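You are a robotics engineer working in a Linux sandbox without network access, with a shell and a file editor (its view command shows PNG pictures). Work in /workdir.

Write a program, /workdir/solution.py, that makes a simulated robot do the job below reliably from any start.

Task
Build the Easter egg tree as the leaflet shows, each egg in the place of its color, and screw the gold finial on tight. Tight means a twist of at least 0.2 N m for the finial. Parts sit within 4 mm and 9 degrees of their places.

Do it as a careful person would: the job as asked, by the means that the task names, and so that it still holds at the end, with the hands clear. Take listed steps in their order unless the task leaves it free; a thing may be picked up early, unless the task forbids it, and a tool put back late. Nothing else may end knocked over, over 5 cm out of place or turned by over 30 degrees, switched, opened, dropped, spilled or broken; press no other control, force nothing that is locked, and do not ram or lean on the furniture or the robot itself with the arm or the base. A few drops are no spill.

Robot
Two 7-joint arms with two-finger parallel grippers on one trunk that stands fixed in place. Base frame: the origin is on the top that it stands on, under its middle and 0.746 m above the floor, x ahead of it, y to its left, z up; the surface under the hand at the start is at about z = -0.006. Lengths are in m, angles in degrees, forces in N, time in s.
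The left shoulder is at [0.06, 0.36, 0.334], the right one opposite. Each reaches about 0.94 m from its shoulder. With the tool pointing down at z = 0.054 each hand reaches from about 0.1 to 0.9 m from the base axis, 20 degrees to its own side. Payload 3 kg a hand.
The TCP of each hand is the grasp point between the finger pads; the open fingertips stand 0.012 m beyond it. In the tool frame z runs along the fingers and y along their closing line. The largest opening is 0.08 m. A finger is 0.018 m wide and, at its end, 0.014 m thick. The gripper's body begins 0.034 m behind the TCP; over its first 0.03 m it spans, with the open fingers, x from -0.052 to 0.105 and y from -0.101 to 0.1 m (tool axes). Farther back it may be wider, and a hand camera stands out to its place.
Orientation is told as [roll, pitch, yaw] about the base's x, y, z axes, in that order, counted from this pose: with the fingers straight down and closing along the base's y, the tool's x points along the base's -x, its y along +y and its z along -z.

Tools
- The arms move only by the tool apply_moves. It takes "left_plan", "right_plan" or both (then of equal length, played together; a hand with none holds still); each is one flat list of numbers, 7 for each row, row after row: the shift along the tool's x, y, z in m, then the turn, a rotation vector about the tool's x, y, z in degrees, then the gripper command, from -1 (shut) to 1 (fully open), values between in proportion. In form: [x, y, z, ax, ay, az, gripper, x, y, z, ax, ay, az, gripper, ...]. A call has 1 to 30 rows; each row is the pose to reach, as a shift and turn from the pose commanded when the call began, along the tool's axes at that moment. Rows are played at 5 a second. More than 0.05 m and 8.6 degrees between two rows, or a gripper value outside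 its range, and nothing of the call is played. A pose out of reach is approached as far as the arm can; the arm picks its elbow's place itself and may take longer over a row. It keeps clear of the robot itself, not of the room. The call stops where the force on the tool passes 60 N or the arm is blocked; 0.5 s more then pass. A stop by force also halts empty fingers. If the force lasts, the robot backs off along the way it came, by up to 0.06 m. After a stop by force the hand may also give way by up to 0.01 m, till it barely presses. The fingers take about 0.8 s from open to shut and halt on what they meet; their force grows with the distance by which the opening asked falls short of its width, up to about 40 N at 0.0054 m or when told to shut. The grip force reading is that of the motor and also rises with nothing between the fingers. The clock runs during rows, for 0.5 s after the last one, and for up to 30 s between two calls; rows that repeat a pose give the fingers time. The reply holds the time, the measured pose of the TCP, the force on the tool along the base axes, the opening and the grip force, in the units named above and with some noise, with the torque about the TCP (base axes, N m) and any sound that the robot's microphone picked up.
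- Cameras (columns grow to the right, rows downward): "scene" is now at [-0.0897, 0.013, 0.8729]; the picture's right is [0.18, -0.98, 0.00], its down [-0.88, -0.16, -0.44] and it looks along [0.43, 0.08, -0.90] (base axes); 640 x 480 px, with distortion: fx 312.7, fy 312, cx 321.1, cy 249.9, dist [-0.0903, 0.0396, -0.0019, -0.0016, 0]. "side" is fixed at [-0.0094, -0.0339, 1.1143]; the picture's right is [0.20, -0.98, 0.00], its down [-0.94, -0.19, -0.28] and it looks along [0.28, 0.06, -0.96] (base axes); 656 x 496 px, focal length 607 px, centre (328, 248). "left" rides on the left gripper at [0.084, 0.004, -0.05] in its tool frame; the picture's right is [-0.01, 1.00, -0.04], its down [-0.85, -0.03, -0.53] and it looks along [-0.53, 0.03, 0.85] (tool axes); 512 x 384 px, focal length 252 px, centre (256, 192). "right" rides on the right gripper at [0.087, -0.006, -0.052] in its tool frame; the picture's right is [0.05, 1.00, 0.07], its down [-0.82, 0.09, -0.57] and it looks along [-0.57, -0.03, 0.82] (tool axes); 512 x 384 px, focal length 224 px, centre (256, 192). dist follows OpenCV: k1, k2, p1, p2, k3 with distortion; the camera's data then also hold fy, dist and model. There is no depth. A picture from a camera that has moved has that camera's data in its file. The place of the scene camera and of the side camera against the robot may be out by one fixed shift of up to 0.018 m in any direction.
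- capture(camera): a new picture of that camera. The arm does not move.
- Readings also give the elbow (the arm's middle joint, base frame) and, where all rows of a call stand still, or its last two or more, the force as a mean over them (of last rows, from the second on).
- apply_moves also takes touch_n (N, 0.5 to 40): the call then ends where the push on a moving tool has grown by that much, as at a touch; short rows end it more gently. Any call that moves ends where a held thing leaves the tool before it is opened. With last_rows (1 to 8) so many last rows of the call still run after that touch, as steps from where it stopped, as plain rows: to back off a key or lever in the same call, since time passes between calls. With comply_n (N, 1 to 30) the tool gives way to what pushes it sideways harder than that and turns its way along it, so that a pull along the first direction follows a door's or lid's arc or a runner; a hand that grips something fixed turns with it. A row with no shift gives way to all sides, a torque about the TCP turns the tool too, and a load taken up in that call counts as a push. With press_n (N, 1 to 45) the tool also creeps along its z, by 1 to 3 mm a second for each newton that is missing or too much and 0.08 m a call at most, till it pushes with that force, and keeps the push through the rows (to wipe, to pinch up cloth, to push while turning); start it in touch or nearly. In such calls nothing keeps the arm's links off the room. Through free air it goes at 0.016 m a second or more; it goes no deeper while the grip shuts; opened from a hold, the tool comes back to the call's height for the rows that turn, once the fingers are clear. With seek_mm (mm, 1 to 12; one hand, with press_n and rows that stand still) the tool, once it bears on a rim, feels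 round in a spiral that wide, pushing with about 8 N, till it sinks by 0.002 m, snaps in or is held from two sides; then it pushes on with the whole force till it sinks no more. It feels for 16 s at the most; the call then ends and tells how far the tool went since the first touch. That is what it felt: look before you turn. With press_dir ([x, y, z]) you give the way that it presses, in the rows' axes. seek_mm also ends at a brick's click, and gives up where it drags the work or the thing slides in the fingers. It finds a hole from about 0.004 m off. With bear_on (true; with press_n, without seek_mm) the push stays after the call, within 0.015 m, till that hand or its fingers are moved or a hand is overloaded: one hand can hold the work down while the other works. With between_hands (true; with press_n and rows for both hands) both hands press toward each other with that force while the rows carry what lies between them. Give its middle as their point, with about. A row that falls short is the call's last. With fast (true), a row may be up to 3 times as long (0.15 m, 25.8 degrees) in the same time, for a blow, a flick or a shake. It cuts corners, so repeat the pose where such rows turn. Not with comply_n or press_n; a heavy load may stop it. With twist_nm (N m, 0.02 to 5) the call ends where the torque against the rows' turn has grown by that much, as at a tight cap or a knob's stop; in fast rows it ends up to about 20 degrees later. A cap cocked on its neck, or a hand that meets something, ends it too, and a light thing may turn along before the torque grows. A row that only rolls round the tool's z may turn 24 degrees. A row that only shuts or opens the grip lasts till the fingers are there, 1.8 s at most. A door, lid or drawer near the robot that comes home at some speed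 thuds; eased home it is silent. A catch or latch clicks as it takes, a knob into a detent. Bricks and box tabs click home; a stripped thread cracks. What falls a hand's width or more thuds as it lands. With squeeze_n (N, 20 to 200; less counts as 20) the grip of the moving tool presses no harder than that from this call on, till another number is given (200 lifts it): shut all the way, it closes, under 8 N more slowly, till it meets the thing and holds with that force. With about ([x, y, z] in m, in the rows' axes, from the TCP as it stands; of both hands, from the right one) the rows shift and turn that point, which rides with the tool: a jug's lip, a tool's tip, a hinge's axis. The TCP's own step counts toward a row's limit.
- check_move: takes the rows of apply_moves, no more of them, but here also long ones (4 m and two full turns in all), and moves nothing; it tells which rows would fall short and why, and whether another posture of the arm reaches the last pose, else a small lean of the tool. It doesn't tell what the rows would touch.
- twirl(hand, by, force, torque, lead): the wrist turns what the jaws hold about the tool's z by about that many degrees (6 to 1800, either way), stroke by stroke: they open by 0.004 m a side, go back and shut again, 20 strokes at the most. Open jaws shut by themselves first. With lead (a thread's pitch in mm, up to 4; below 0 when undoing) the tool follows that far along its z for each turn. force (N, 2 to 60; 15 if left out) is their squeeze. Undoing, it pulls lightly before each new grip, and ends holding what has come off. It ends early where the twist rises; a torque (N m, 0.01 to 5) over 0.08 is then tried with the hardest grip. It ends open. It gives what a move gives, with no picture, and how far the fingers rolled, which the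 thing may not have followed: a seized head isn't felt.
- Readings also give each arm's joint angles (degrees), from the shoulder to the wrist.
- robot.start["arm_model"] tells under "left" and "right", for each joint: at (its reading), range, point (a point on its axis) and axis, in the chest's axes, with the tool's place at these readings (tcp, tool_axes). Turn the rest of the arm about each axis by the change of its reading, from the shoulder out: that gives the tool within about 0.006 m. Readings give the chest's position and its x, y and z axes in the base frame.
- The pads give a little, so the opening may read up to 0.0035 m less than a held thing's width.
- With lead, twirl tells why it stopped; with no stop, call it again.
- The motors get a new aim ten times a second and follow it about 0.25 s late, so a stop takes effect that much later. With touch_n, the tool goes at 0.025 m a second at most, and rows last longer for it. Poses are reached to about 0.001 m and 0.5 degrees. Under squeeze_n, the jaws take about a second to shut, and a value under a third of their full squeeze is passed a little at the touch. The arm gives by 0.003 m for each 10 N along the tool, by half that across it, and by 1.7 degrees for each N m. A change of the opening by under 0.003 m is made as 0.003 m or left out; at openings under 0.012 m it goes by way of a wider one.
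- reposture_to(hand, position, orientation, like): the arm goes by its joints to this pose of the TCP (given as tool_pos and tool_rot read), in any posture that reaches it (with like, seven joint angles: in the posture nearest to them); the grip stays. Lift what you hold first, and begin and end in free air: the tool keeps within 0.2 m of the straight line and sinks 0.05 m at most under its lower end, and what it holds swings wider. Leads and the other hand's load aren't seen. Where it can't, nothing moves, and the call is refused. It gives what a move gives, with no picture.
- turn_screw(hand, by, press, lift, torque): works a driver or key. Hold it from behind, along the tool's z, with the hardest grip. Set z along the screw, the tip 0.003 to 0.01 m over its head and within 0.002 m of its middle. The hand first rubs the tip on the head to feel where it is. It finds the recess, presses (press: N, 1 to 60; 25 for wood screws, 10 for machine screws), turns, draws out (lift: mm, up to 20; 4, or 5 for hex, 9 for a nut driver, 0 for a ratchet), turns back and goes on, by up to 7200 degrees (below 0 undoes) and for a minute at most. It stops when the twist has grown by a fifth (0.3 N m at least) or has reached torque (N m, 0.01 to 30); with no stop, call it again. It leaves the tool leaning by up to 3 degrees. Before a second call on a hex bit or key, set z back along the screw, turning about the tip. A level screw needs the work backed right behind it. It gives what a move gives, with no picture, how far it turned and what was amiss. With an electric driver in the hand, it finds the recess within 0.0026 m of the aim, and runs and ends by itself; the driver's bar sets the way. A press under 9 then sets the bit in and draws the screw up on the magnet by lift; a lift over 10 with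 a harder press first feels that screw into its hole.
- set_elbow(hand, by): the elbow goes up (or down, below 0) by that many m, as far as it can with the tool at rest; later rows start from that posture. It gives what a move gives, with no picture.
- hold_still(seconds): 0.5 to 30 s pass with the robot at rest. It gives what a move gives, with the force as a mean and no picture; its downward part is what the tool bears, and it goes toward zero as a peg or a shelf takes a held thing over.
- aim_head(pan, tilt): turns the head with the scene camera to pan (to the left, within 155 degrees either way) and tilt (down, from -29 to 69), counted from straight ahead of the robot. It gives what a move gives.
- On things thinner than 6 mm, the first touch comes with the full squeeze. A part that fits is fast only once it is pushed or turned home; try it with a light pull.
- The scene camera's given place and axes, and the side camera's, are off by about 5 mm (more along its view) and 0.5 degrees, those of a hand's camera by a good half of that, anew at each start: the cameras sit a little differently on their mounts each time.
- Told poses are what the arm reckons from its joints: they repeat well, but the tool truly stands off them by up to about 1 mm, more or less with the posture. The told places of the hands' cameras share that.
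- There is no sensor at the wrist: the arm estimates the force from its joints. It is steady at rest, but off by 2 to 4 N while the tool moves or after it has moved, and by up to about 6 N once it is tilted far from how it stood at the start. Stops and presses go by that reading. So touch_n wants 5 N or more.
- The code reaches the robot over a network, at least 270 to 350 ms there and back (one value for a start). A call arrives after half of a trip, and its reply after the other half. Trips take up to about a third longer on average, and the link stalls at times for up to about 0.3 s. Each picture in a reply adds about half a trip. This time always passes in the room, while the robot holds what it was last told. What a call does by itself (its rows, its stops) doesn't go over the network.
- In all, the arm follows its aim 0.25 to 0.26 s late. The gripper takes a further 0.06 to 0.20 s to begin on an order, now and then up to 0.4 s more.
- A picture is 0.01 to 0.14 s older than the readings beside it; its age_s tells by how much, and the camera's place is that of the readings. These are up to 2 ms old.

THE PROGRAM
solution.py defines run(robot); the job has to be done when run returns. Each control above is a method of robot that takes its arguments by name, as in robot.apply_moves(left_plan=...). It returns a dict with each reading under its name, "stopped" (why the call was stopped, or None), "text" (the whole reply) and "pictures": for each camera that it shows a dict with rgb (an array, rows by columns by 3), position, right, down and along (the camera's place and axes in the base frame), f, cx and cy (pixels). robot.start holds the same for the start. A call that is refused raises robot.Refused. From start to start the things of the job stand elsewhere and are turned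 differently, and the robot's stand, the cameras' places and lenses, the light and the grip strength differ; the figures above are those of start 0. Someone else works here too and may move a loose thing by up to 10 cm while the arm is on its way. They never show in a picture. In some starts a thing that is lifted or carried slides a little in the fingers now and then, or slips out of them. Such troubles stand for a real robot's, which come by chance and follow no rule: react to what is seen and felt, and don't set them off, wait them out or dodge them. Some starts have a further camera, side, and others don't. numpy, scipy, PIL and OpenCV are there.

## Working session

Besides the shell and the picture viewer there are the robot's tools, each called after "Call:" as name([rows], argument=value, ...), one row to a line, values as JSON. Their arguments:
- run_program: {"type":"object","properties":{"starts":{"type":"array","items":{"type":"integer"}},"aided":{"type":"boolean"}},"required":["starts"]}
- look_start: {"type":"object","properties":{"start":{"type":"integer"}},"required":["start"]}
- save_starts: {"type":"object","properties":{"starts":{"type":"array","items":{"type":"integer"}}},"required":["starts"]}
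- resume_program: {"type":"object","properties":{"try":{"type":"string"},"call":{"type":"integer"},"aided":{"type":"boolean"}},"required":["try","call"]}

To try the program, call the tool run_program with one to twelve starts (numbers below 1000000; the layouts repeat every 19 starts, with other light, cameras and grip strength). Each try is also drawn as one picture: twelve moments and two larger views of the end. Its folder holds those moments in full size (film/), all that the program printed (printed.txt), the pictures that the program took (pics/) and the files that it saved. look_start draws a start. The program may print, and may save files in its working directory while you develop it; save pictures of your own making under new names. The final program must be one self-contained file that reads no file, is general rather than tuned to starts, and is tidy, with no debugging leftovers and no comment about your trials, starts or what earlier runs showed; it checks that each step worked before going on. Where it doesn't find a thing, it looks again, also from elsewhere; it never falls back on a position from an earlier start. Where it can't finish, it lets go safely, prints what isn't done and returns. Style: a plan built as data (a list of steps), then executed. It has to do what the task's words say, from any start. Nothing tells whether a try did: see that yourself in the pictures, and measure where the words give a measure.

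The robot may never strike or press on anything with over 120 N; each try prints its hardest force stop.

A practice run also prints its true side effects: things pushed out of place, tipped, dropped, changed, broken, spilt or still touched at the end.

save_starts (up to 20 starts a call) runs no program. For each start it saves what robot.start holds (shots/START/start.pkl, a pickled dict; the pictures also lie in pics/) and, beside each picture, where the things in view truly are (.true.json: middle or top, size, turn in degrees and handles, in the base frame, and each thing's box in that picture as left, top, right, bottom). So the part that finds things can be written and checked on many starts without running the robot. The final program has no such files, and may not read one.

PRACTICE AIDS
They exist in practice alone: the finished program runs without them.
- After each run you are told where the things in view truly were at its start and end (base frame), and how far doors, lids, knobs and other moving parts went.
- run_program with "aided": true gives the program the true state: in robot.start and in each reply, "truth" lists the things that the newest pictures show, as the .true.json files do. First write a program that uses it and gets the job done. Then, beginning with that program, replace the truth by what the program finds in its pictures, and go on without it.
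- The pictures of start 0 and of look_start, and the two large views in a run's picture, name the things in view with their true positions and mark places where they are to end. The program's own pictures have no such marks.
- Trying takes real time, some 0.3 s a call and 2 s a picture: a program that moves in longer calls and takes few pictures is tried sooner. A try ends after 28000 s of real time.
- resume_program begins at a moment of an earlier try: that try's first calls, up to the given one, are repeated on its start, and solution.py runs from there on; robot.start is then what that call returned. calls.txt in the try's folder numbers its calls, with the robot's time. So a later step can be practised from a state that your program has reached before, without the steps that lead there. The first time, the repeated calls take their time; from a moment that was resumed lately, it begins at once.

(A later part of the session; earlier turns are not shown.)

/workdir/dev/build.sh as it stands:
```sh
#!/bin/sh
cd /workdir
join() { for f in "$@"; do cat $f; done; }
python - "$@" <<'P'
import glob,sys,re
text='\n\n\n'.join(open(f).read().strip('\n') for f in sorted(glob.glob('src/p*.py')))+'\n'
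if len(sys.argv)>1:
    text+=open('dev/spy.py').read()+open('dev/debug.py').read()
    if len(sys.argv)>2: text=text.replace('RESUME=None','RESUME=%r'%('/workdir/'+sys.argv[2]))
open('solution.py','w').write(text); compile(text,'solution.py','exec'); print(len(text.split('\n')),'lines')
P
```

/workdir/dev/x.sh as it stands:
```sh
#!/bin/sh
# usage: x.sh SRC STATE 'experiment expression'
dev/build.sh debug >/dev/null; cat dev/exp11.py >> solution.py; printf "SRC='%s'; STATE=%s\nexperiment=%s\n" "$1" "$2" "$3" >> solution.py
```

Call:
resume_program(try="069_start28", call=696, aided=true)

```text
start 28: the program ran to its end; ended at 1367 s after 136 calls; force stops 0; side effects: none; picture: runs/070_start28/film.png
truly, at the start (base frame, m): longest branch middle [0.331, 0.272, 0.027], turned 94.0 degrees; spacer bead middle [0.476, -0.118, 0.019], turned 20.0 degrees; pink peg egg middle [0.372, -0.111, 0.027], turned 87.0 degrees; blue peg egg middle [0.372, -0.2, 0.027], turned -94.0 degrees; long branch middle [0.461, 0.27, 0.027], turned 81.0 degrees; spacer bead middle [0.271, 0.12, 0.019], turned 118.0 degrees; yellow peg egg middle [0.25, -0.179, 0.027], turned -104.0 degrees; green peg egg middle [0.467, -0.374, 0.019], turned -19.0 degrees; short branch middle [0.263, 0.271, 0.027], turned 77.0 degrees; spacer bead middle [0.171, 0.113, 0.011], turned 119.0 degrees; blue peg egg middle [0.349, -0.374, 0.019], turned -94.0 degrees; pink peg egg middle [0.576, -0.279, 0.013], turned 64.0 degrees; shortest branch middle [0.383, 0.277, 0.027], turned -77.0 degrees; spacer bead middle [0.258, -0.135, 0.019], turned -130.0 degrees; green peg egg middle [0.417, -0.325, 0.027], turned 49.0 degrees; yellow peg egg middle [0.583, -0.23, 0.013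], turned 129.0 degrees
truly, at the end (base frame, m): longest branch middle [0.388, 0.04, 0.061], turned -87.0 degrees; spacer bead middle [0.388, 0.04, 0.148], turned 32.0 degrees; pink peg egg middle [0.303, -0.256, 0.027], turned 116.0 degrees; blue peg egg middle [0.372, -0.201, 0.027], turned -94.0 degrees; long branch middle [0.387, 0.04, 0.098], turned -178.0 degrees; spacer bead middle [0.388, 0.04, 0.075], turned -140.0 degrees; yellow peg egg middle [0.25, -0.18, 0.027], turned -104.0 degrees; green peg egg middle [0.467, -0.374, 0.019], turned -19.0 degrees; short branch middle [0.388, 0.04, 0.134], turned 92.0 degrees; spacer bead middle [0.388, 0.04, 0.184], turned 135.0 degrees; blue peg egg middle [0.349, -0.374, 0.019], turned -94.0 degrees; pink peg egg middle [0.576, -0.279, 0.013], turned 64.0 degrees; shortest branch middle [0.388, 0.04, 0.171], turned -179.0 degrees; spacer bead middle [0.388, 0.04, 0.111], turned -166.0 degrees; green peg egg middle [0.417, -0.326, 0.027], turned 49.0 degrees; yellow peg egg middle [0.583, -0.23, 0.013], turned 129.0 degrees
(0.11) [-2, -2, -2, -2] [-0.0, -1.0]
156 0.07 21 [] [-140, -166, 32, 136] z 219.2 stand -0.4(0.11) [-2, -2, -2, -2] [-0.0, -1.0]
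162 0.03 19 [] [-140, -166, 32, 136] z 219.2 stand -0.6(0.11) [-2, -2, -2, -2] [-0.0, -1.0]
168 0.14 18 [] [-140, -166, 32, 136] z 219.1 stand -0.3(0.11) [-2, -2, -2, -2] [-0.0, -1.0]
174 0.12 19 [] [-141, -166, 32, 136] z 219.1 stand -0.6(0.11) [-2, -2, -2, -3] [-0.0, -1.0]
release 0.18
180 0.19 17 [] [-141, -166, 32, 136] z 219.0 stand -0.9(0.10) [-2, -2, -2, -3] [-0.0, -1.0]
186 0.30 17 [] [-141, -166, 32, 136] z 219.0 stand -0.9(0.10) [-2, -2, -2, -3] [-0.0, -1.0]
192 0.32 16 [] [-141, -167, 32, 136] z 218.9 stand -0.3(0.10) [-2, -3, -2, -3] [-0.0, -1.0]
198 0.50 16 [] [-141, -167, 32, 135] z 218.9 stand -0.8(0.10) [-2, -3, -2, -3] [-0.0, -1.0]
release 0.54
204 0.30 16 [] [-142, -168, 30, 134] z 219.0 stand -2.5(0.09) [-3, -4, -4, -5] [1.0, -0.0]
210 0.36 17 [] [-142, -168, 30, 134] z 218.9 stand -2.3(0.07) [-4, -4, -4, -5] [1.0, -0.0]
216 0.23 17 [] [-143, -169, 30, 133] z 218.9 stand -4.1(0.09) [-4, -5, -4, -5] [2.0, -0.0]
222 0.07 16 [] [-143, -169, 30, 133] z 218.8 stand -3.5(0.10) [-4, -4, -4, -5] [2.0, -1.0]
release 0.24
222 shut [] [-140, -166, 32, 136] z 219.4 stand -0.3(0.13) [-1, -2, -2, -3] [3.0, -1.0]
228 0.20 18 [] [-140, -166, 32, 136] z 219.5 stand -0.1(0.14) [-1, -2, -2, -3] [4.0, -1.0]
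234 0.15 18 [] [-140, -166, 32, 136] z 219.4 stand -0.2(0.13) [-1, -2, -2, -3] [4.0, -1.0]
240 0.26 20 [] [-140, -166, 32, 135] z 219.4 stand -0.1(0.13) [-1, -2, -2, -3] [4.0, -1.0]
246 0.25 21 [] [-140, -166, 32, 135] z 219.3 stand -0.3(0.14) [-2, -2, -2, -3] [4.0, -1.0]
release 0.38
252 0.20 20 [] [-140, -166, 32, 136] z 219.3 stand -0.9(0.13) [-1, -2, -2, -3] [4.0, -0.0]
258 0.35 20 [] [-140, -166, 32, 135] z 219.3 stand -0.2(0.12) [-1, -2, -2, -3] [4.0, -0.0]
264 0.30 21 [] [-140, -166, 32, 135] z 219.2 stand -0.2(0.12) [-1, -2, -2, -3] [4.0, -0.0]
270 0.25 20 [] [-140, -166, 32, 135] z 219.2 stand -0.2(0.12) [-1, -2, -2, -3] [4.0, -0.0]
release 0.42
276 0.12 20 [] [-140, -166, 32, 135] z 219.4 stand -0.2(0.13) [-1, -2, -2, -3] [4.0, -0.0]
282 0.19 20 [] [-140, -166, 32, 135] z 219.4 stand -0.3(0.12) [-1, -2, -2, -3] [4.0, -0.0]
288 0.29 21 [] [-140, -166, 32, 135] z 219.3 stand -0.1(0.13) [-1, -2, -2, -3] [4.0, -0.0]
294 0.41 20 [] [-140, -166, 31, 135] z 219.5 stand -0.1(0.12) [-1, -2, -2, -4] [4.0, -0.0]
release 0.49
turned 294 stand -5.4 (0.24) branches moved [-2.3 -2.2 -3.3 -4.6] rel [3.1 3.2 2.1 0.8] [4.6, -1.1, 0.1]
```

```bash
cd /workdir && awk '$1>=600 && $1<=618' runs/069_start28/log.txt | grep "^6" | cut -c1-140; dev/x.sh 069_start28 479 watched
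```

```text
600 1042.4 apply l [0.383, 0.0414, 0.2324] [0.0, -0.3, 15.1] F [-1.2, -0.4, 0.7] 0.11 w 0.0284  
601 1043.4 apply l [0.3828, 0.0404, 0.2327] [-0.5, -0.1, 15.1] F [1.1, 0.7, 0.0] 0.09 w 0.0284  
602 1044.5 apply l [0.3827, 0.0404, 0.2325] [0.1, -0.2, 14.6] F [0.9, 1.0, 1.3] 0.1 w 0.0284  
603 1046.3 apply l [0.3834, 0.0406, 0.2266] [0.0, -0.1, 14.7] F [3.1, -0.1, 2.7] 0.04 w 0.0281  ['touch']
604 1048.0 apply l [0.3833, 0.0405, 0.2266] [0.0, -0.2, 14.6] F [2.7, 0.1, 2.8] 0.03 w 0.0281  ['touch']
605 capture left #146
606 1050.2 apply r [0.437, -0.3196, 0.3349] [-0.1, 0.2, 5.9] F [-1.1, -0.9, 1.2] 0.36 w 0.0427  
607 1052.0 repos r [0.4129, -0.2465, 0.2565] [23.8, 26.3, -15.0] F [0.0, -0.6, 1.3] 0.0 w 0.0427 [22, -16, -18, 149, 29, 66, 10] 
608 1053.8 repos r [0.4126, -0.2003, 0.2043] [21.8, 54.2, -45.0] F [3.0, -0.7, 2.2] 0.38 w 0.0427 [42, -3, -39, 149, 57, 69, 20] 
609 1055.7 repos r [0.3965, -0.127, 0.1016] [-0.1, 59.9, -85.2] F [2.7, -0.1, 2.0] 0.36 w 0.0427 [46, 14, -29, 152, 95, 64, 19] 
610 capture right #147
611 1059.6 apply r [0.3943, -0.079, 0.0739] [-0.1, 59.9, -85.1] F [3.7, -1.4, 1.9] 0.47 w 0.0427  
612 1061.0 apply r [0.3945, -0.0794, 0.06] [0.0, 60.0, -85.1] F [3.2, 1.0, 2.1] 0.45 w 0.0427  
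613 1062.1 apply r [0.3945, -0.0784, 0.06] [-1.1, 60.0, -86.0] F [4.1, 0.8, 2.4] 0.51 w 0.0427  
614 1063.2 apply r [0.3943, -0.0796, 0.0599] [0.0, 59.9, -85.1] F [3.1, 0.4, 2.2] 0.4 w 0.0427  
615 1065.3 apply r [0.3936, -0.0796, 0.06] [-0.1, 59.9, -85.2] F [2.8, 1.0, 2.5] 0.35 w 0.0254  
616 1066.7 apply r [0.3936, -0.0796, 0.0599] [-0.1, 59.9, -85.2] F [2.8, 1.0, 2.5] 0.37 w 0.0413  
617 1070.0 apply l [0.3824, 0.0411, 0.2259] [0.1, -0.2, 142.5] F [0.2, 2.3, 1.3] -0.12 w 0.0281  
618 1071.2 apply l [0.383, 0.0406, 0.226] [0.0, -0.1, 142.6] F [-3.2, 6.5, 19.5] -0.15 w 0.0281  
```

```bash
cd /workdir && tail -n 2 solution.py
```

```text
SRC='069_start28'; STATE=479
experiment=watched
```

Call:
resume_program(try="069_start28", call=615, aided=true)

```text
start 28: the program ran to its end; ended at 1371 s after 198 calls; force stops 0; side effects: none; picture: runs/071_start28/film.png
truly, at the start (base frame, m): longest branch middle [0.331, 0.272, 0.027], turned 94.0 degrees; spacer bead middle [0.476, -0.118, 0.019], turned 20.0 degrees; pink peg egg middle [0.372, -0.111, 0.027], turned 87.0 degrees; blue peg egg middle [0.372, -0.2, 0.027], turned -94.0 degrees; long branch middle [0.461, 0.27, 0.027], turned 81.0 degrees; spacer bead middle [0.271, 0.12, 0.019], turned 118.0 degrees; yellow peg egg middle [0.25, -0.179, 0.027], turned -104.0 degrees; green peg egg middle [0.467, -0.374, 0.019], turned -19.0 degrees; short branch middle [0.263, 0.271, 0.027], turned 77.0 degrees; spacer bead middle [0.171, 0.113, 0.011], turned 119.0 degrees; blue peg egg middle [0.349, -0.374, 0.019], turned -94.0 degrees; pink peg egg middle [0.576, -0.279, 0.013], turned 64.0 degrees; shortest branch middle [0.383, 0.277, 0.027], turned -77.0 degrees; spacer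 bead middle [0.258, -0.135, 0.019], turned -130.0 degrees; green peg egg middle [0.417, -0.325, 0.027], turned 49.0 degrees; yellow peg egg middle [0.583, -0.23, 0.013], turned 129.0 degrees
truly, at the end (base frame, m): longest branch middle [0.388, 0.04, 0.061], turned -87.0 degrees; spacer bead middle [0.387, 0.04, 0.148], turned 32.0 degrees; pink peg egg middle [0.303, -0.256, 0.027], turned 116.0 degrees; blue peg egg middle [0.372, -0.201, 0.027], turned -94.0 degrees; long branch middle [0.386, 0.039, 0.098], turned -178.0 degrees; spacer bead middle [0.387, 0.039, 0.075], turned -140.0 degrees; yellow peg egg middle [0.25, -0.18, 0.027], turned -104.0 degrees; green peg egg middle [0.467, -0.374, 0.019], turned -19.0 degrees; short branch middle [0.387, 0.039, 0.134], turned 92.0 degrees; spacer bead middle [0.387, 0.039, 0.184], turned 137.0 degrees; blue peg egg middle [0.349, -0.374, 0.019], turned -94.0 degrees; pink peg egg middle [0.576, -0.279, 0.013], turned 64.0 degrees; shortest branch middle [0.387, 0.039, 0.171], turned -179.0 degrees; spacer bead middle [0.387, 0.039, 0.111], turned -166.0 degrees; green peg egg middle [0.417, -0.325, 0.027], turned 49.0 degrees; yellow peg egg middle [0.583, -0.23, 0.013], turned 129.0 degrees
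0 z 226.6 stand 2.4(0.12) [1, 0, 1, 1] [-0.0, -0.0]
248 0.03 18N [-0.2, -1.3] z 226.1 stand 1.2(0.11) [-1, -2, -1, -1] [-2.0, -1.0]
520 0.01 20N [-0.9, -0.4] z 224.4 stand -0.0(0.12) [-1, -2, -1, -1] [-1.0, -1.0]
791 0.04 17N [-0.5, -0.5] z 224.1 stand 0.1(0.12) [-2, -2, -1, -1] [-1.0, -1.0]
1062 -0.01 18N [-0.7, -0.2] z 223.1 stand -0.1(0.11) [-2, -2, -2, -1] [-1.0, -0.0]
1333 -0.03 19N [-0.6, -0.3] z 222.3 stand 0.3(0.11) [-2, -2, -2, -1] [-1.0, -0.0]
1605 0.01 19N [0.0, -0.2] z 221.4 stand 0.3(0.10) [-2, -2, -2, -1] [-1.0, -0.0]
1876 0.03 19N [0.3, -0.7] z 220.1 stand 0.6(0.10) [-2, -2, -2, -1] [-1.0, -0.0]
2014 0.12 20N [0.6, -0.8] z 219.2 stand 0.8(0.08) [-1, -2, -2, -1] [-1.0, -0.0]
2108 0.58 18N [2.2, -1.3] z 219.5 stand -2.6(0.10) [-4, -4, -4, -4] [2.0, -1.0]
2124 0.26 18N [3.0, 0.3] z 219.8 stand -3.0(0.08) [-5, -5, -5, -5] [3.0, -2.0]
2140 0.31 20N [3.5, -0.2] z 220.0 stand 0.1(0.14) [-2, -3, -3, -3] [5.0, -2.0]
2156 0.39 18N [3.4, -0.7] z 220.3 stand -0.1(0.14) [-2, -2, -2, -3] [5.0, -2.0]
2172 0.43 20N [3.8, -1.0] z 219.8 stand 0.7(0.11) [-2, -2, -2, -2] [4.0, -2.0]
2184 0.59 16N [3.4, -1.7] z 219.6 stand 0.1(0.13) [-1, -2, -2, -2] [4.0, -2.0]
2200 0.69 17N [2.9, -1.9] z 220.3 stand -0.1(0.13) [-1, -2, -2, -2] [4.0, -1.0]
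2208 0.66 17N [2.0, -2.4] z 220.3 stand -0.1(0.12) [-1, -2, -2, -3] [4.0, -1.0]
2224 0.74 19N [1.6, -1.4] z 220.2 stand -0.6(0.13) [-1, -2, -2, -3] [4.0, -1.0]
The finial takes 0.69 N m after 6.2 turns.
True
turned 2224 stand -2.8 (0.19) branches moved [-2.2 -2.  -3.2 -3.9] rel [ 0.6  0.8 -0.4 -1.1] [3.9, -2.1, 0.0]
```

```bash
cd /workdir && dev/build.sh && awk 'length>130{print FILENAME": "FNR}' solution.py; python -m pyflakes solution.py 2>&1 | head; grep -n "open(\|pickle\|truth\|import os\|TODO" solution.py; grep -n "#" solution.py | cut -c1-170; cat src/p2_picture.py src/p4_fit.py | head -320
```

```text
2500 lines
python3.13: No module named pyflakes
25:# ---------------------------------------------------------------- geometry
136:# ---------------------------------------------------------------- obstacles
198:# ---------------------------------------------------------------- the robot's shape
214:    CAPSULES = (  # link, one end, other end, radius; in the axes of the link
378:# ---------------------------------------------------------------- one arm in motion
404:    # -- readings
426:    # -- planning
497:    # -- moving
626:    WANTED = np.array([0.03, 0.022, 0.022, 0.018])  # clearances of the arm, the hand's body, the fingers and the load
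627:    CHECKS = np.array([28, 28, 24, 24, 10, 12, 7])  # for each radian of each joint
716:# ---------------------------------------------------------------- pictures
732:        self.depths = np.zeros(self.rgb.shape[:2], np.float32)  # how far each pixel has a free view
885:# ---------------------------------------------------------------- the kit's shapes
1046:# ---------------------------------------------------------------- fitting a shape to pictures
1134:    support: float = 0.0  # the share of the shape's edges that the pictures bear out
1178:# ---------------------------------------------------------------- the bench
1189:    state: str = "lost"  # or "loose", "held", "built", "gone"
1275:# ---------------------------------------------------------------- telling what the pictures show
1280:    SURE = 0.38  # the support from which a thing counts as seen
1453:            degrees, pitches = 0.5, (0,)  # seen from its tip, it shows nothing of how it is turned
1468:# ---------------------------------------------------------------- looking
1487:    SHEET_VIEWS = (  # the point on the sheet, distance, yaw, slope, roll
1490:    SWEEP = ((-0.24, 0.1), (-0.16, 0.27), (-0.12, 0.42), (0.12, 0.42), (0.16, 0.27), (0.08, 0.12))  # on one side of the mat
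1649:# ---------------------------------------------------------------- choosing how to take and to put
1657:    rigid: bool = False  # whether a round thing has to keep its turn about its own axis
1743:    LEAST, AMPLE = np.array([3, 0]) * MM, np.array([22, 8]) * MM  # round the hand's body and round the fingers
1744:    HARD = 8  # the cost from which a way counts as cramped
1840:        off_mat = 1.5 if thing.kind == "bead" else 0.3  # a bead hardly shows on the bare table
1882:# ---------------------------------------------------------------- taking and putting
2097:    FREE, TIGHT, HARDEST = 0.15, 0.3, 0.75  # N m; tight is more than is asked, since the readings are rough
2098:    FEWEST, MOST = 2.5 * 360, 8 * 360  # degrees after which a well started thread comes tight
2099:    PULL, PULLS = 16, 10  # degrees of a slow stroke, and how many of them draw the stack together
2100:    GIVE = 8 * MM  # of the arm, under a push of about 20 N
2101:    DRAG = 0.6  # degrees by which tightening turns each branch against the one below it
2160:                self.poise(self.GIVE)  # a stop ends the push
2179:# ---------------------------------------------------------------- building the tree
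2189:    vital: bool = False  # whether the later steps depend on it
2196:    SQUARE = 2 * MM  # how far the pegs of a straight branch may be from their places
2251:    # -- where things belong, and whether they are there
2331:    # -- the actions

# ---------------------------------------------------------------- pictures

class Picture:
    """A picture as from a pinhole camera, with that camera's place."""

    FAR = 9.0

    def __init__(self, data, pose, name):
        self.pose, self.name, self.f = pose, name, data["f"]
        self.centre = np.array([data["cx"], data["cy"]]) - 0.5
        self.rgb = np.asarray(data["rgb"], np.float32)
        if np.any(data.get("dist", 0)):
            lens, pinhole = (np.array([[self.f, 0, self.centre[0]], [0, fy, self.centre[1]], [0, 0, 1]])
                             for fy in (data["fy"], self.f))
            self.rgb = cv2.undistort(self.rgb, lens, np.array(data["dist"]), None, pinhole)
        self.white = np.full(3, 255, np.float32)
        self.depths = np.zeros(self.rgb.shape[:2], np.float32)  # how far each pixel has a free view
        self.depths[3:-3, 3:-3] = self.FAR

    def project(self, points):
        local = self.pose.local(points)
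        return self.centre + self.f * local[..., :2] / np.maximum(local[..., 2:], 1e-4)

    def cover(self, corners):
        """Marks what lies behind a convex body as not seen."""
        if len(corners):
            hull = cv2.convexHull(np.clip(self.project(corners), -9999, 9999).round().astype(np.int32))
            inside = cv2.polylines(cv2.fillConvexPoly(np.zeros(self.depths.shape, np.uint8), hull, 1), [hull], True, 1, 5) > 0
            self.depths[inside] = np.minimum(self.depths[inside], self.pose.local(corners)[:, 2].min())

    def sample(self, uv):
        return resample(self.rgb, uv, cv2.INTER_LINEAR, cv2.BORDER_REPLICATE)

    def sees(self, uv, depth=FAR):
        return resample(self.depths, uv, cv2.INTER_NEAREST, cv2.BORDER_CONSTANT) >= depth


def resample(image, uv, kind, border):
    count = uv.size // 2
    grid = np.zeros((count // 64 + 1, 64, 2), np.float32)
    grid.reshape(-1, 2)[:count] = np.clip(uv, -9999, 9999).reshape(-1, 2)
    found = cv2.remap(image, grid, None, kind, borderMode=border).reshape(len(grid) * 64, -1)
    return found[:count].reshape(uv.shape[:-1] + image.shape[2:])


def lattice(pose, low, high, cell):
    """Points in a pose's x-y plane; the first index runs along x."""
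    x, y = np.meshgrid(np.arange(low[0], high[0], cell), np.arange(low[1], high[1], cell), indexing="ij")
    return pose(np.stack([x, y, np.zeros_like(x)], -1))


def blend(pictures, points):
    """The median colour of each point over the pictures, white being 1, and how many of them see it."""
    layers = []
    for picture in pictures:
        uv = picture.project(points)
        layers.append(np.where(picture.sees(uv)[..., None], picture.sample(uv) / picture.white, 9).astype(np.float32))
    layers = np.sort(layers, axis=0)
    count = (layers[..., :1] < 9).sum(0, keepdims=True)
    middle = sum(np.take_along_axis(layers, np.maximum(k, 0) // 2, 0)[0] for k in (count - 1, count)) / 2
    return middle * (count[0] > 0), count[0, ..., 0]


def paper_white(pictures, points):
    """The colour that the pictures give to the paper at these points."""
    colours, count = blend(pictures, points)
    colours = colours[(count > 0) & (colours.max(-1) < 0.96) & (colours.min(-1) > 0.2)]
    if len(colours) < 20:
        return pictures[0].white
    return pictures[0].white * np.median(colours / colours.mean(1, keepdims=True), axis=0)


def edge_grain(picture):
    """The direction of the edge at each pixel, as the cosine and sine of twice its angle; zero where there is none."""
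    rgb = cv2.GaussianBlur(picture.rgb / picture.white, (0, 0), 0.7)
    across, down = (cv2.Sobel(rgb, -1, *order) / 8 for order in ((1, 0), (0, 1)))
    xx, yy, xy = (across ** 2).sum(-1), (down ** 2).sum(-1), (across * down).sum(-1)
    full = xx + yy + (0.06 * (0.15 + rgb.mean(-1))) ** 2
    grain = cv2.GaussianBlur(np.dstack([xx - yy, 2 * xy]) / full[..., None], (0, 0), 0.8)
    return grain * (picture.depths == picture.FAR)[..., None]


def roundness(pictures, centres, radius):
    """How well the pictures bear out a ball at each of these points."""
    total, weight = np.zeros(centres.shape[:-1]), np.full(centres.shape[:-1], 0.5)
    for picture in pictures:
        grain, uv, local = edge_grain(picture), picture.project(centres), picture.pose.local(centres)
        seen = picture.sees(uv) & (length(local) < 0.55)
        uv, depth, distance = uv[seen], local[seen][:, 2:], length(local[seen])
        outward = unit(uv - picture.centre)
        stretch = outward * (distance[:, None] / depth - 1)
        votes = [resample(grain, uv + picture.f * radius / depth * ((x, y) + stretch * (outward @ (x, y))[:, None]),
                          cv2.INTER_LINEAR, cv2.BORDER_CONSTANT) @ (x * x - y * y, 2 * x * y) for x, y, _ in circle(16)]
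        steepness = (picture.pose.p[2] - centres[seen][:, 2]) / distance
        trust = np.minimum(1, (0.33 / distance) ** 2) * np.clip(2 * steepness - 0.6, 0, 1)
        total[seen] += trust * np.mean(votes, axis=0)
        weight[seen] += trust
    return total / weight


def locate_mat(picture, size):
    """The place of the blue mat in a picture from far above, and its contrast against the table."""
    cell, band, best = 4 * MM, 8, (-1, None)
    for yaw in np.arange(-30, 30.1, 1.0):
        points = lattice(Pose(turn(EZ, yaw)), (0, -0.8), (0.85, 0.8), cell)
        red, _, blue = np.moveaxis(picture.sample(picture.project(points)), -1, 0)
        blueness = np.clip((blue - red) / (blue + red + 20), -0.15, 0.15)
        for scale in (0.94, 0.97, 1.0, 1.03, 1.06):
            inner = np.round(size[::-1] * scale / cell / 2).astype(int) * 2 + 1
            sizes = [inner + extra for extra in (-2 * band, 0, 2 * band)]
            sums = [cv2.boxFilter(blueness, -1, tuple(s.tolist()), normalize=False) for s in sizes]
            areas = np.diff([s.prod() for s in sizes])
            contrast = (sums[1] - sums[0]) / areas[0] - (sums[2] - sums[1]) / areas[1]
            at = np.unravel_index(np.argmax(contrast), contrast.shape)
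            if contrast[at] > best[0]:
                best = contrast[at], Pose(turn(EZ, yaw), points[at])
    return best[::-1]


def track_print(pictures, sheet, size):
    """Finds the same printed details in several pictures of a sheet: (picture, detail, line of sight) rows."""
    points = lattice(sheet, (-size[0] / 2, 0), (size[0] / 2, size[1]), MM)
    sift, features = cv2.SIFT_create(900), []
    for picture in pictures:
        uv = picture.project(points)
        flat = picture.sample(uv).mean(-1)
        flat = np.clip(flat * 200 / (cv2.blur(flat, (61, 61)) + 1), 0, 255).astype(np.uint8)
        spots, looks = sift.detectAndCompute(flat, picture.sees(uv).astype(np.uint8))
        features.append((np.array([spot.pt for spot in spots]).reshape(-1, 2), looks))
    main = int(np.argmax([len(places) for places, _ in features]))
    rows = []
    for k, (places, looks) in enumerate(features):
        pairs = cv2.BFMatcher().knnMatch(looks, features[main][1], k=2) if len(places) > 20 else []
        pairs = np.array([(a.queryIdx, a.trainIdx) for a, b in pairs if a.distance < 0.8 * b.distance])
        if len(pairs) < 20:
            continue
        agree = cv2.findHomography(places[pairs[:, 0]], features[main][0][pairs[:, 1]], cv2.RANSAC, 1.2)[1].ravel() > 0
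        if agree.sum() >= 20:
            found = places[pairs[agree, 0], ::-1] * MM - [size[0] / 2, 0]
            sights = pictures[k].pose.local(sheet(np.c_[found, np.zeros(len(found))]))
            rows.append(np.c_[np.full(len(found), k), pairs[agree, 1], sights])
    return np.vstack([np.zeros((0, 5)), *rows])


def calibrate(pictures, sheet, size):
    """How the hand cameras truly sit, from pictures of a flat printed sheet.

    Gives each camera's correction, the doubt that is left in it, and the sheet's true plane."""
    rows = track_print(pictures, sheet, size)
    view, detail = rows[:, :2].astype(int).T
    count = np.bincount(detail)

    def unpack(x):
        return dict(zip(SIDES, x[:12].reshape(2, 6))), sheet.nudged([0, 0, *x[12:], 0])

    def scatter(x):
        corrections, plane = unpack(x)
        R, p = stacked([plane.inv @ picture.pose.nudged(corrections[picture.name]) for picture in pictures])
        sights = np.einsum("nij,nj->ni", R[view], rows[:, 2:])
        hits = p[view, :2] - sights[:, :2] * (p[view, 2:] / sights[:, 2:])
        misses = [(hit - np.bincount(detail, hit)[detail] / count[detail]) / hit.std() for hit in hits.T]
        return np.r_[np.concatenate(misses) / 0.004, x / np.repeat([0.006, 0.012, 0.006, 0.012, 0.2], 3)]

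    solved = least_squares(scatter, np.zeros(15), loss="soft_l1", x_scale=MM)
    doubts = np.sqrt(np.diag(np.linalg.inv(solved.jac.T @ solved.jac)))
    corrections, plane = unpack(solved.x)
    return corrections, {side: doubt[:3].max() for side, doubt in unpack(doubts)[0].items()}, plane


# ---------------------------------------------------------------- fitting a shape to pictures

def tint(rgb):
    """A colour without its brightness: a point in a plane, with grey at the origin. White is 1 in rgb."""
    return rgb @ np.array([[1, 0], [-0.5, 0.866], [-0.5, -0.866]], np.float32) / (rgb.sum(-1, keepdims=True) + 0.08)


def likeness(tints, colour):
    """How well tints agree with a colour, which shade deepens and light bleaches."""
    depth = np.clip(tints @ unit(colour), 0.7 * length(colour), 2.5 * length(colour))
    return np.exp(-0.5 * ((tints - depth[..., None] * unit(colour)) ** 2).sum(-1) / (0.05 + 0.25 * depth) ** 2)


def hue_gap(a, b):
    return abs(wrap(heading(a) - heading(b)))


def colour_name(colour):
    hues = {"pink": -20, "yellow": 50, "green": 135, "blue": -150, "purple": -85}
    return min(hues, key=lambda name: hue_gap(colour, level(hues[name])))


def ball_colour(pictures, centre, radius):
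    """The tint that the pictures show on a ball."""
    disc, found = np.vstack([circle(12) * radius * share for share in (0.3, 0.55, 0.75)]), [np.zeros((1, 3))]
    for picture in pictures:
        uv = picture.project(Pose(swing(EZ, centre - picture.pose.p), centre)(disc))
        found.append((picture.sample(uv) / picture.white)[picture.sees(uv)])
    return np.median(tint(np.vstack(found)), axis=0)


def hidden_by(balls, eye, points):
    """Which points lie behind any of the balls."""
    if not len(balls) or not len(points):
        return np.zeros(len(points), bool)
    offsets, radii = balls[:, :3] - eye, balls[:, 3]
    along = unit(points - eye) @ offsets.T
    crossed = (offsets ** 2).sum(1) - along ** 2 < radii ** 2
    return (crossed & (along > 0) & (along < length(points - eye)[:, None])).any(1)


class Traces:
    """The edges that the pictures show across a shape's expected edges, within so many pixels."""

    def __init__(self, shape, pose, pictures, reach, colour, hiders):
        steps, rows = np.arange(-np.ceil(reach) - 2, np.ceil(reach) + 2.1, 0.5), []
        for k, picture in enumerate(pictures):
            points, uv, normals, sorts = shape.edges(picture, pose)
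            clear = ~hidden_by(hiders, picture.pose.p, pose(points))
            points, uv, normals = points[clear], uv[clear], normals[clear]
            across = uv[:, None] + steps[:, None] * normals[:, None]
            colours = sum(picture.sample(across + aside * normals[:, None, ::-1] * [1, -1]) for aside in (-1, 0, 1))
            local = picture.pose.local(pose(points))
            planes = np.c_[normals, -(normals * local[:, :2]).sum(1) / local[:, 2]] @ picture.pose.R.T * picture.f / local[:, 2:]
            rows.append((points, planes, colours / 3 / picture.white, np.full(len(uv), k), sorts[clear]))
        self.points, self.planes, colours, self.view, self.sorts = (np.concatenate(part) for part in zip(*rows))
        self.places = pose(self.points)
        slope = length(colours[:, 2:] - colours[:, :-2])
        before, here, after = slope[:, 2:-4], slope[:, 3:-3], slope[:, 4:-2]
        self.offsets = steps[4:-4] + np.clip(0.25 * (after - before) / np.maximum(2 * here - before - after, 1e-9), -0.25, 0.25)
        contrast = here / (0.15 + colours[:, 4:-4].mean(-1))
        self.merits = contrast ** 2 / (contrast ** 2 + 0.08 ** 2) * (here >= before) * (here > after)
        paleness = colours.min(-1)
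        self.merits *= (paleness[:, 5:-3] - paleness[:, 3:-5]) * self.sorts[:, None] >= 0
        if colour is not None:
            outline = self.sorts == OUTLINE
            alike = likeness(tint(colours[outline]), colour)
            self.merits[outline] *= np.minimum(1, 0.3 + alike[:, :-8]) * (1 - 0.35 * alike[:, 8:])

    def moved(self, places):
        """How many pixels each edge moves outward when its point goes to a new place."""
        return ((places - self.places) * self.planes).sum(1)

    def pulls(self, places, blur):
        """For each edge, how many pixels off the pictures have it, and how sure that is."""
        misses = self.offsets - self.moved(places)[:, None]
        weights = self.merits ** 2 * np.exp(-0.5 * (misses / blur[:, None]) ** 2)
        total = weights.sum(1)
        return (weights * misses).sum(1) / (total + 1e-9), total / (total + 0.1)

    def agreement(self, places):
        misses = self.offsets - self.moved(places)[:, None]
        return (self.merits * np.exp(-0.5 * (misses / 0.7) ** 2)).max(1, initial=0)


@dataclass
class Fit:
    pose: Pose
    support: float = 0.0  # the share of the shape's edges that the pictures bear out
    by_view: np.ndarray = None
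    count: int = 0
    stretch: float = 1.0

    def evidence(self):
        return self.count * (self.support - 0.3)


def leeway(shift, degrees, stretch=0.0):
    """How far a shape may be off: in mm along the three axes, in degrees about them, and in size."""
    return np.r_[np.broadcast_to(shift, 3) * MM, np.radians(np.broadcast_to(degrees, 3)), stretch] + 1e-9


def fit(shape, guess, pictures, spread, colour=None, hiders=NO_BALLS, pivot=None):
    """Moves a shape till its edges lie on those in the pictures; the spread is along and about the pivot's axes."""
    pivot = pivot or Pose(p=guess.p)
    change, pose, blur_share = np.zeros(7), guess, 1.0

    def effects(traces):
        levers = pose(traces.points) - pivot(change[:3])
        return np.c_[traces.planes @ pivot.R, np.cross(levers, traces.planes) @ pivot.R,
                     (traces.points @ pose.R.T * traces.planes).sum(1)] * spread

    traces = Traces(shape, pose, pictures, 2, colour, hiders) if pictures else None
    for last in (False, False, False, True):
        if traces is None or len(traces.points) < 12:
            return Fit(guess, by_view=np.full(len(pictures), np.nan))
        widest = np.percentile(length(effects(traces)), 90) * blur_share
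        traces = Traces(shape, pose, pictures, np.clip(2.2 * widest, 2, 30), colour, hiders)
        for _ in range(5):
            jacobian = effects(traces)
            blur = np.clip(length(jacobian) * blur_share, 0.5, 14)
            misses, sure = traces.pulls(pose(traces.points * (1 + change[6])), blur)
            weighted = jacobian.T * (sure / (4 * blur ** 2))
            change += spread * np.linalg.solve(weighted @ jacobian + np.eye(7), weighted @ misses - change / spread)
            pose = pivot.nudged(change) @ pivot.inv @ guess
            blur_share *= 0.6 if last else 0.84
    agreement = traces.agreement(pose(traces.points * (1 + change[6])))
    counts = np.bincount(traces.view, minlength=len(pictures))
    by_view = np.bincount(traces.view, agreement, len(pictures)) / np.where(counts < 10, np.nan, counts)
    return Fit(pose, agreement.sum() / max(len(agreement), 12), by_view, len(agreement), 1 + change[6])
```

```bash
cd /workdir && dev/build.sh && cp solution.py dev/solution_v072.py && rm -rf dev/src_v072 && cp -r src dev/src_v072 && md5sum solution.py
```

```text
2500 lines
d36802b61dcc90e9f2ff55632a383e84  solution.py
```

Call:
run_program(starts=[209,211,213,214,215,216])

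```text
start 209: the program ran to its end; ended at 1321 s after 807 calls; force stops 0; side effects: none; picture: runs/072_start209/film.png
truly, at the start (base frame, m): longest branch middle [0.361, 0.333, 0.024], turned 86.0 degrees; spacer bead middle [0.472, -0.049, 0.016], turned -168.0 degrees; pink peg egg middle [0.499, 0.13, 0.024], turned 79.0 degrees; blue peg egg middle [0.437, -0.224, 0.024], turned -119.0 degrees; long branch middle [0.488, 0.333, 0.024], turned 80.0 degrees; spacer bead middle [0.218, 0.259, 0.016], turned -115.0 degrees; yellow peg egg middle [0.269, 0.018, 0.024], turned 102.0 degrees; green peg egg middle [0.446, -0.298, 0.024], turned 145.0 degrees; short branch middle [0.275, 0.324, 0.024], turned 80.0 degrees; spacer bead middle [0.17, 0.17, 0.008], turned 75.0 degrees; blue peg egg middle [0.36, -0.131, 0.024], turned -44.0 degrees; pink peg egg middle [0.577, -0.315, 0.009], turned 98.0 degrees; shortest branch middle [0.421, 0.334, 0.024], turned 102.0 degrees; spacer bead middle [0.144, -0.044, 0.008], turned 6.0 degrees; green peg egg middle [0.522, -0.203, 0.024], turned -56.0 degrees; yellow peg egg middle [0.348, -0.3, 0.024], turned -141.0 degrees
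truly, at the end (base frame, m): longest branch middle [0.401, 0.081, 0.06], turned 92.0 degrees; spacer bead middle [0.402, 0.081, 0.074], turned -79.0 degrees; pink peg egg middle [0.396, 0.207, 0.082], turned 154.0 degrees; blue peg egg middle [0.406, -0.045, 0.082], turned 76.0 degrees; long branch middle [0.401, 0.082, 0.098], turned 2.0 degrees; spacer bead middle [0.401, 0.081, 0.15], turned 142.0 degrees; yellow peg egg middle [0.458, 0.081, 0.196], turned -154.0 degrees; green peg egg middle [0.505, 0.084, 0.12], turned -36.0 degrees; short branch middle [0.401, 0.081, 0.136], turned 91.0 degrees; spacer bead middle [0.402, 0.08, 0.188], turned 119.0 degrees; blue peg egg middle [0.399, 0.157, 0.158], turned -179.0 degrees; pink peg egg middle [0.403, 0.005, 0.158], turned -169.0 degrees; shortest branch middle [0.402, 0.081, 0.174], turned -180.0 degrees; spacer bead middle [0.402, 0.081, 0.112], turned 118.0 degrees; green peg egg middle [0.346, 0.08, 0.196], turned -174.0 degrees; yellow peg egg middle [0.298, 0.078, 0.12], turned -6.0 degrees
The finial takes 0.67 N m after 5.5 turns.
The tree is built and its finial is tight.

start 211: the program ran to its end; ended at 1383 s after 849 calls; force stops 0; side effects: none; picture: runs/072_start211/film.png
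truly, at the start (base frame, m): longest branch middle [0.344, 0.278, 0.028], turned 89.0 degrees; spacer bead middle [0.169, 0.05, 0.013], turned -135.0 degrees; pink peg egg middle [0.347, -0.322, 0.028], turned 0.0 degrees; blue peg egg middle [0.206, 0.274, 0.028], turned 28.0 degrees; long branch middle [0.445, 0.265, 0.028], turned -93.0 degrees; spacer bead middle [0.098, -0.032, 0.013], turned 113.0 degrees; yellow peg egg middle [0.397, -0.209, 0.028], turned 44.0 degrees; green peg egg middle [0.325, -0.183, 0.028], turned -86.0 degrees; short branch middle [0.28, 0.286, 0.028], turned 90.0 degrees; spacer bead middle [0.482, -0.093, 0.021], turned -142.0 degrees; blue peg egg middle [0.35, -0.117, 0.028], turned -147.0 degrees; pink peg egg middle [0.536, -0.205, 0.014], turned 66.0 degrees; shortest branch middle [0.395, 0.267, 0.028], turned 93.0 degrees; spacer bead middle [0.38, -0.284, 0.021], turned -35.0 degrees; green peg egg middle [0.232, -0.176, 0.028], turned -148.0 degrees; yellow peg egg middle [0.445, -0.369, 0.02], turned -143.0 degrees
truly, at the end (base frame, m): longest branch middle [0.376, 0.05, 0.062], turned 91.0 degrees; spacer bead middle [0.376, 0.05, 0.147], turned -134.0 degrees; pink peg egg middle [0.374, 0.169, 0.083], turned 120.0 degrees; blue peg egg middle [0.378, -0.069, 0.083], turned -32.0 degrees; long branch middle [0.376, 0.05, 0.098], turned 2.0 degrees; spacer bead middle [0.376, 0.049, 0.183], turned 140.0 degrees; yellow peg egg middle [0.278, 0.048, 0.119], turned -106.0 degrees; green peg egg middle [0.323, 0.05, 0.19], turned 154.0 degrees; short branch middle [0.376, 0.05, 0.134], turned 91.0 degrees; spacer bead middle [0.376, 0.049, 0.075], turned -123.0 degrees; blue peg egg middle [0.374, 0.122, 0.155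], turned -56.0 degrees; pink peg egg middle [0.378, -0.022, 0.155], turned -93.0 degrees; shortest branch middle [0.376, 0.05, 0.17], turned 0.0 degrees; spacer bead middle [0.376, 0.049, 0.111], turned -94.0 degrees; green peg egg middle [0.474, 0.053, 0.119], turned 137.0 degrees; yellow peg egg middle [0.43, 0.05, 0.19], turned 157.0 degrees
To thread a bead on the longest branch: the bead is not where it was.
The finial takes 0.51 N m after 6.1 turns.
The tree is built and its finial is tight.

start 213: the program ran to its end; ended at 1596 s after 929 calls; force stops 0; side effects: none; picture: runs/072_start213/film.png
truly, at the start (base frame, m): longest branch middle [0.361, 0.321, 0.024], turned 112.0 degrees; spacer bead middle [0.232, 0.234, 0.016], turned -31.0 degrees; pink peg egg middle [0.41, -0.121, 0.024], turned 6.0 degrees; blue peg egg middle [0.558, -0.265, 0.024], turned 77.0 degrees; long branch middle [0.455, 0.331, 0.024], turned 103.0 degrees; spacer bead middle [0.457, 0.008, 0.016], turned -102.0 degrees; yellow peg egg middle [0.479, -0.098, 0.024], turned 71.0 degrees; green peg egg middle [0.329, 0.185, 0.024], turned 128.0 degrees; short branch middle [0.277, 0.318, 0.024], turned -82.0 degrees; spacer bead middle [0.19, 0.303, 0.016], turned 27.0 degrees; blue peg egg middle [0.598, -0.129, 0.009], turned 71.0 degrees; pink peg egg middle [0.327, -0.086, 0.024], turned 31.0 degrees; shortest branch middle [0.409, 0.335, 0.024], turned -77.0 degrees; spacer bead middle [0.371, -0.391, 0.008], turned 9.0 degrees; green peg egg middle [0.404, -0.188, 0.024], turned 58.0 degrees; yellow peg egg middle [0.485, -0.318, 0.016], turned 89.0 degrees
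truly, at the end (base frame, m): longest branch middle [0.404, 0.095, 0.059], turned 97.0 degrees; spacer bead middle [0.405, 0.096, 0.073], turned 147.0 degrees; pink peg egg middle [0.415, 0.022, 0.156], turned 20.0 degrees; blue peg egg middle [0.419, -0.028, 0.081], turned 34.0 degrees; long branch middle [0.405, 0.097, 0.097], turned -173.0 degrees; spacer bead middle [0.405, 0.097, 0.11], turned -33.0 degrees; yellow peg egg middle [0.46, 0.101, 0.193], turned 161.0 degrees; green peg egg middle [0.507, 0.11, 0.118], turned 68.0 degrees; short branch middle [0.405, 0.097, 0.134], turned -83.0 degrees; spacer bead middle [0.405, 0.096, 0.148], turned 101.0 degrees; blue peg egg middle [0.396, 0.172, 0.156], turned -63.0 degrees; pink peg egg middle [0.389, 0.219, 0.081], turned -89.0 degrees; shortest branch middle [0.405, 0.096, 0.171], turned -174.0 degrees; spacer bead middle [0.405, 0.097, 0.185], turned 68.0 degrees; green peg egg middle [0.349, 0.09, 0.193], turned 178.0 degrees; yellow peg egg middle [0.303, 0.084, 0.118], turned -164.0 degrees
To clear the ground round the stand: the bead is not where it was.
To screw the finial on tight: the part has left the left hand.
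The finial takes 0.79 N m after 5.7 turns.
To set the blue egg on the short branch: the fingers did not close on the blue egg.
The tree is built and its finial is tight.

start 214: the program ran to its end; ended at 1477 s after 886 calls; force stops 0; side effects: none; picture: runs/072_start214/film.png
truly, at the start (base frame, m): longest branch middle [0.315, 0.296, 0.024], turned 96.0 degrees; spacer bead middle [0.143, 0.107, 0.009], turned 116.0 degrees; pink peg egg middle [0.489, -0.319, 0.016], turned 13.0 degrees; blue peg egg middle [0.553, -0.302, 0.016], turned -48.0 degrees; long branch middle [0.429, 0.318, 0.024], turned 93.0 degrees; spacer bead middle [0.372, -0.245, 0.016], turned -97.0 degrees; yellow peg egg middle [0.371, -0.158, 0.024], turned -66.0 degrees; green peg egg middle [0.588, -0.158, 0.01], turned 110.0 degrees; short branch middle [0.265, 0.302, 0.024], turned 93.0 degrees; spacer bead middle [0.19, -0.09, 0.009], turned -156.0 degrees; blue peg egg middle [0.479, -0.006, 0.024], turned 126.0 degrees; pink peg egg middle [0.212, 0.206, 0.024], turned 140.0 degrees; shortest branch middle [0.371, 0.303, 0.024], turned 107.0 degrees; spacer bead middle [0.49, 0.05, 0.016], turned -150.0 degrees; green peg egg middle [0.17, 0.288, 0.024], turned 34.0 degrees; yellow peg egg middle [0.457, -0.181, 0.024], turned 23.0 degrees
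truly, at the end (base frame, m): longest branch middle [0.378, 0.072, 0.057], turned 94.0 degrees; spacer bead middle [0.378, 0.072, 0.176], turned 158.0 degrees; pink peg egg middle [0.381, 0.002, 0.148], turned -151.0 degrees; blue peg egg middle [0.375, 0.143, 0.148], turned 56.0 degrees; long branch middle [0.378, 0.072, 0.092], turned 4.0 degrees; spacer bead middle [0.378, 0.072, 0.105], turned -82.0 degrees; yellow peg egg middle [0.43, 0.072, 0.183], turned -6.0 degrees; green peg egg middle [0.326, 0.072, 0.183], turned 169.0 degrees; short branch middle [0.378, 0.072, 0.128], turned 92.0 degrees; spacer bead middle [0.378, 0.072, 0.141], turned -119.0 degrees; blue peg egg middle [0.386, -0.045, 0.077], turned -144.0 degrees; pink peg egg middle [0.37, 0.189, 0.077], turned -70.0 degrees; shortest branch middle [0.378, 0.072, 0.163], turned 1.0 degrees; spacer bead middle [0.378, 0.072, 0.07], turned 73.0 degrees; green peg egg middle [0.474, 0.078, 0.113], turned 34.0 degrees; yellow peg egg middle [0.282, 0.066, 0.113], turned -51.0 degrees
The bead is hard to make out in the hand.
To thread a bead on the shortest branch: the bead is not where it was.
The finial takes 0.63 N m after 6.1 turns.
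The tree is built and its finial is tight.

start 215: the program ran to its end; ended at 1591 s after 906 calls; force stops 0; side effects: none; picture: runs/072_start215/film.png
truly, at the start (base frame, m): longest branch middle [0.327, 0.301, 0.027], turned 98.0 degrees; spacer bead middle [0.491, -0.166, 0.019], turned -145.0 degrees; pink peg egg middle [0.437, -0.236, 0.027], turned -34.0 degrees; blue peg egg middle [0.349, -0.367, 0.013], turned 177.0 degrees; long branch middle [0.43, 0.318, 0.027], turned 94.0 degrees; spacer bead middle [0.198, 0.197, 0.019], turned -60.0 degrees; yellow peg egg middle [0.525, -0.034, 0.016], turned 44.0 degrees; green peg egg middle [0.576, -0.239, 0.013], turned 76.0 degrees; short branch middle [0.248, 0.294, 0.027], turned 86.0 degrees; spacer bead middle [0.524, -0.3, 0.019], turned 35.0 degrees; blue peg egg middle [0.315, -0.071, 0.027], turned 175.0 degrees; pink peg egg middle [0.205, 0.29, 0.027], turned 96.0 degrees; shortest branch middle [0.377, 0.292, 0.027], turned 93.0 degrees; spacer bead middle [0.205, -0.142, 0.019], turned 161.0 degrees; green peg egg middle [0.293, -0.154, 0.027], turned 21.0 degrees; yellow peg egg middle [0.351, -0.141, 0.027], turned 173.0 degrees
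truly, at the end (base frame, m): longest branch middle [0.374, 0.067, 0.06], turned 91.0 degrees; spacer bead middle [0.374, 0.067, 0.109], turned -71.0 degrees; pink peg egg middle [0.371, 0.186, 0.081], turned -65.0 degrees; blue peg egg middle [0.377, 0.139, 0.152], turned -177.0 degrees; long branch middle [0.374, 0.067, 0.096], turned 179.0 degrees; spacer bead middle [0.374, 0.068, 0.18], turned 49.0 degrees; yellow peg egg middle [0.427, 0.064, 0.188], turned -111.0 degrees; green peg egg middle [0.322, 0.071, 0.188], turned -168.0 degrees; short branch middle [0.374, 0.067, 0.132], turned 88.0 degrees; spacer bead middle [0.374, 0.067, 0.074], turned 153.0 degrees; blue peg egg middle [0.377, -0.051, 0.081], turned -51.0 degrees; pink peg egg middle [0.372, -0.004, 0.152], turned -39.0 degrees; shortest branch middle [0.374, 0.067, 0.167], turned -4.0 degrees; spacer bead middle [0.374, 0.067, 0.145], turned 33.0 degrees; green peg egg middle [0.472, 0.066, 0.117], turned -114.0 degrees; yellow peg egg middle [0.277, 0.069, 0.117], turned -171.0 degrees
The finial takes 0.70 N m after 6.6 turns.
The tree is built and its finial is tight.

start 216: the program ran to its end; ended at 1194 s after 761 calls; force stops 0; side effects: none; picture: runs/072_start216/film.png
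truly, at the start (base frame, m): longest branch middle [0.361, 0.234, 0.024], turned 88.0 degrees; spacer bead middle [0.169, 0.045, 0.009], turned 69.0 degrees; pink peg egg middle [0.403, -0.26, 0.023], turned 175.0 degrees; blue peg egg middle [0.364, -0.431, 0.016], turned 125.0 degrees; long branch middle [0.472, 0.226, 0.024], turned 103.0 degrees; spacer bead middle [0.209, -0.156, 0.016], turned 91.0 degrees; yellow peg egg middle [0.334, -0.263, 0.023], turned -133.0 degrees; green peg egg middle [0.469, -0.43, 0.016], turned -2.0 degrees; short branch middle [0.277, 0.227, 0.02], turned -67.0 degrees; spacer bead middle [0.267, -0.121, 0.016], turned -73.0 degrees; blue peg egg middle [0.22, 0.139, 0.024], turned -104.0 degrees; pink peg egg middle [0.426, -0.372, 0.024], turned -126.0 degrees; shortest branch middle [0.412, 0.218, 0.024], turned 86.0 degrees; spacer bead middle [0.348, -0.123, 0.016], turned 38.0 degrees; green peg egg middle [0.355, -0.315, 0.023], turned -6.0 degrees; yellow peg egg middle [0.344, -0.204, 0.023], turned 55.0 degrees
truly, at the end (base frame, m): longest branch middle [0.369, -0.014, 0.058], turned 87.0 degrees; spacer bead middle [0.369, -0.014, 0.18], turned -96.0 degrees; pink peg egg middle [0.376, 0.106, 0.079], turned -80.0 degrees; blue peg egg middle [0.376, 0.059, 0.151], turned 173.0 degrees; long branch middle [0.369, -0.014, 0.094], turned -5.0 degrees; spacer bead middle [0.369, -0.014, 0.107], turned 12.0 degrees; yellow peg egg middle [0.423, -0.021, 0.187], turned 153.0 degrees; green peg egg middle [0.468, -0.022, 0.115], turned 68.0 degrees; short branch middle [0.369, -0.014, 0.13], turned -96.0 degrees; spacer bead middle [0.369, -0.014, 0.071], turned -41.0 degrees; blue peg egg middle [0.361, -0.133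, 0.079], turned 133.0 degrees; pink peg egg middle [0.362, -0.086, 0.151], turned 176.0 degrees; shortest branch middle [0.369, -0.014, 0.166], turned 172.0 degrees; spacer bead middle [0.369, -0.014, 0.144], turned -16.0 degrees; green peg egg middle [0.317, -0.006, 0.187], turned 159.0 degrees; yellow peg egg middle [0.27, -0.006, 0.115], turned -34.0 degrees
To thread on the longest branch: something nearby is not where it was.
The finial takes 0.78 N m after 5.4 turns.
The yellow egg is hard to make out in the hand.
The tree is built and its finial is tight.
```

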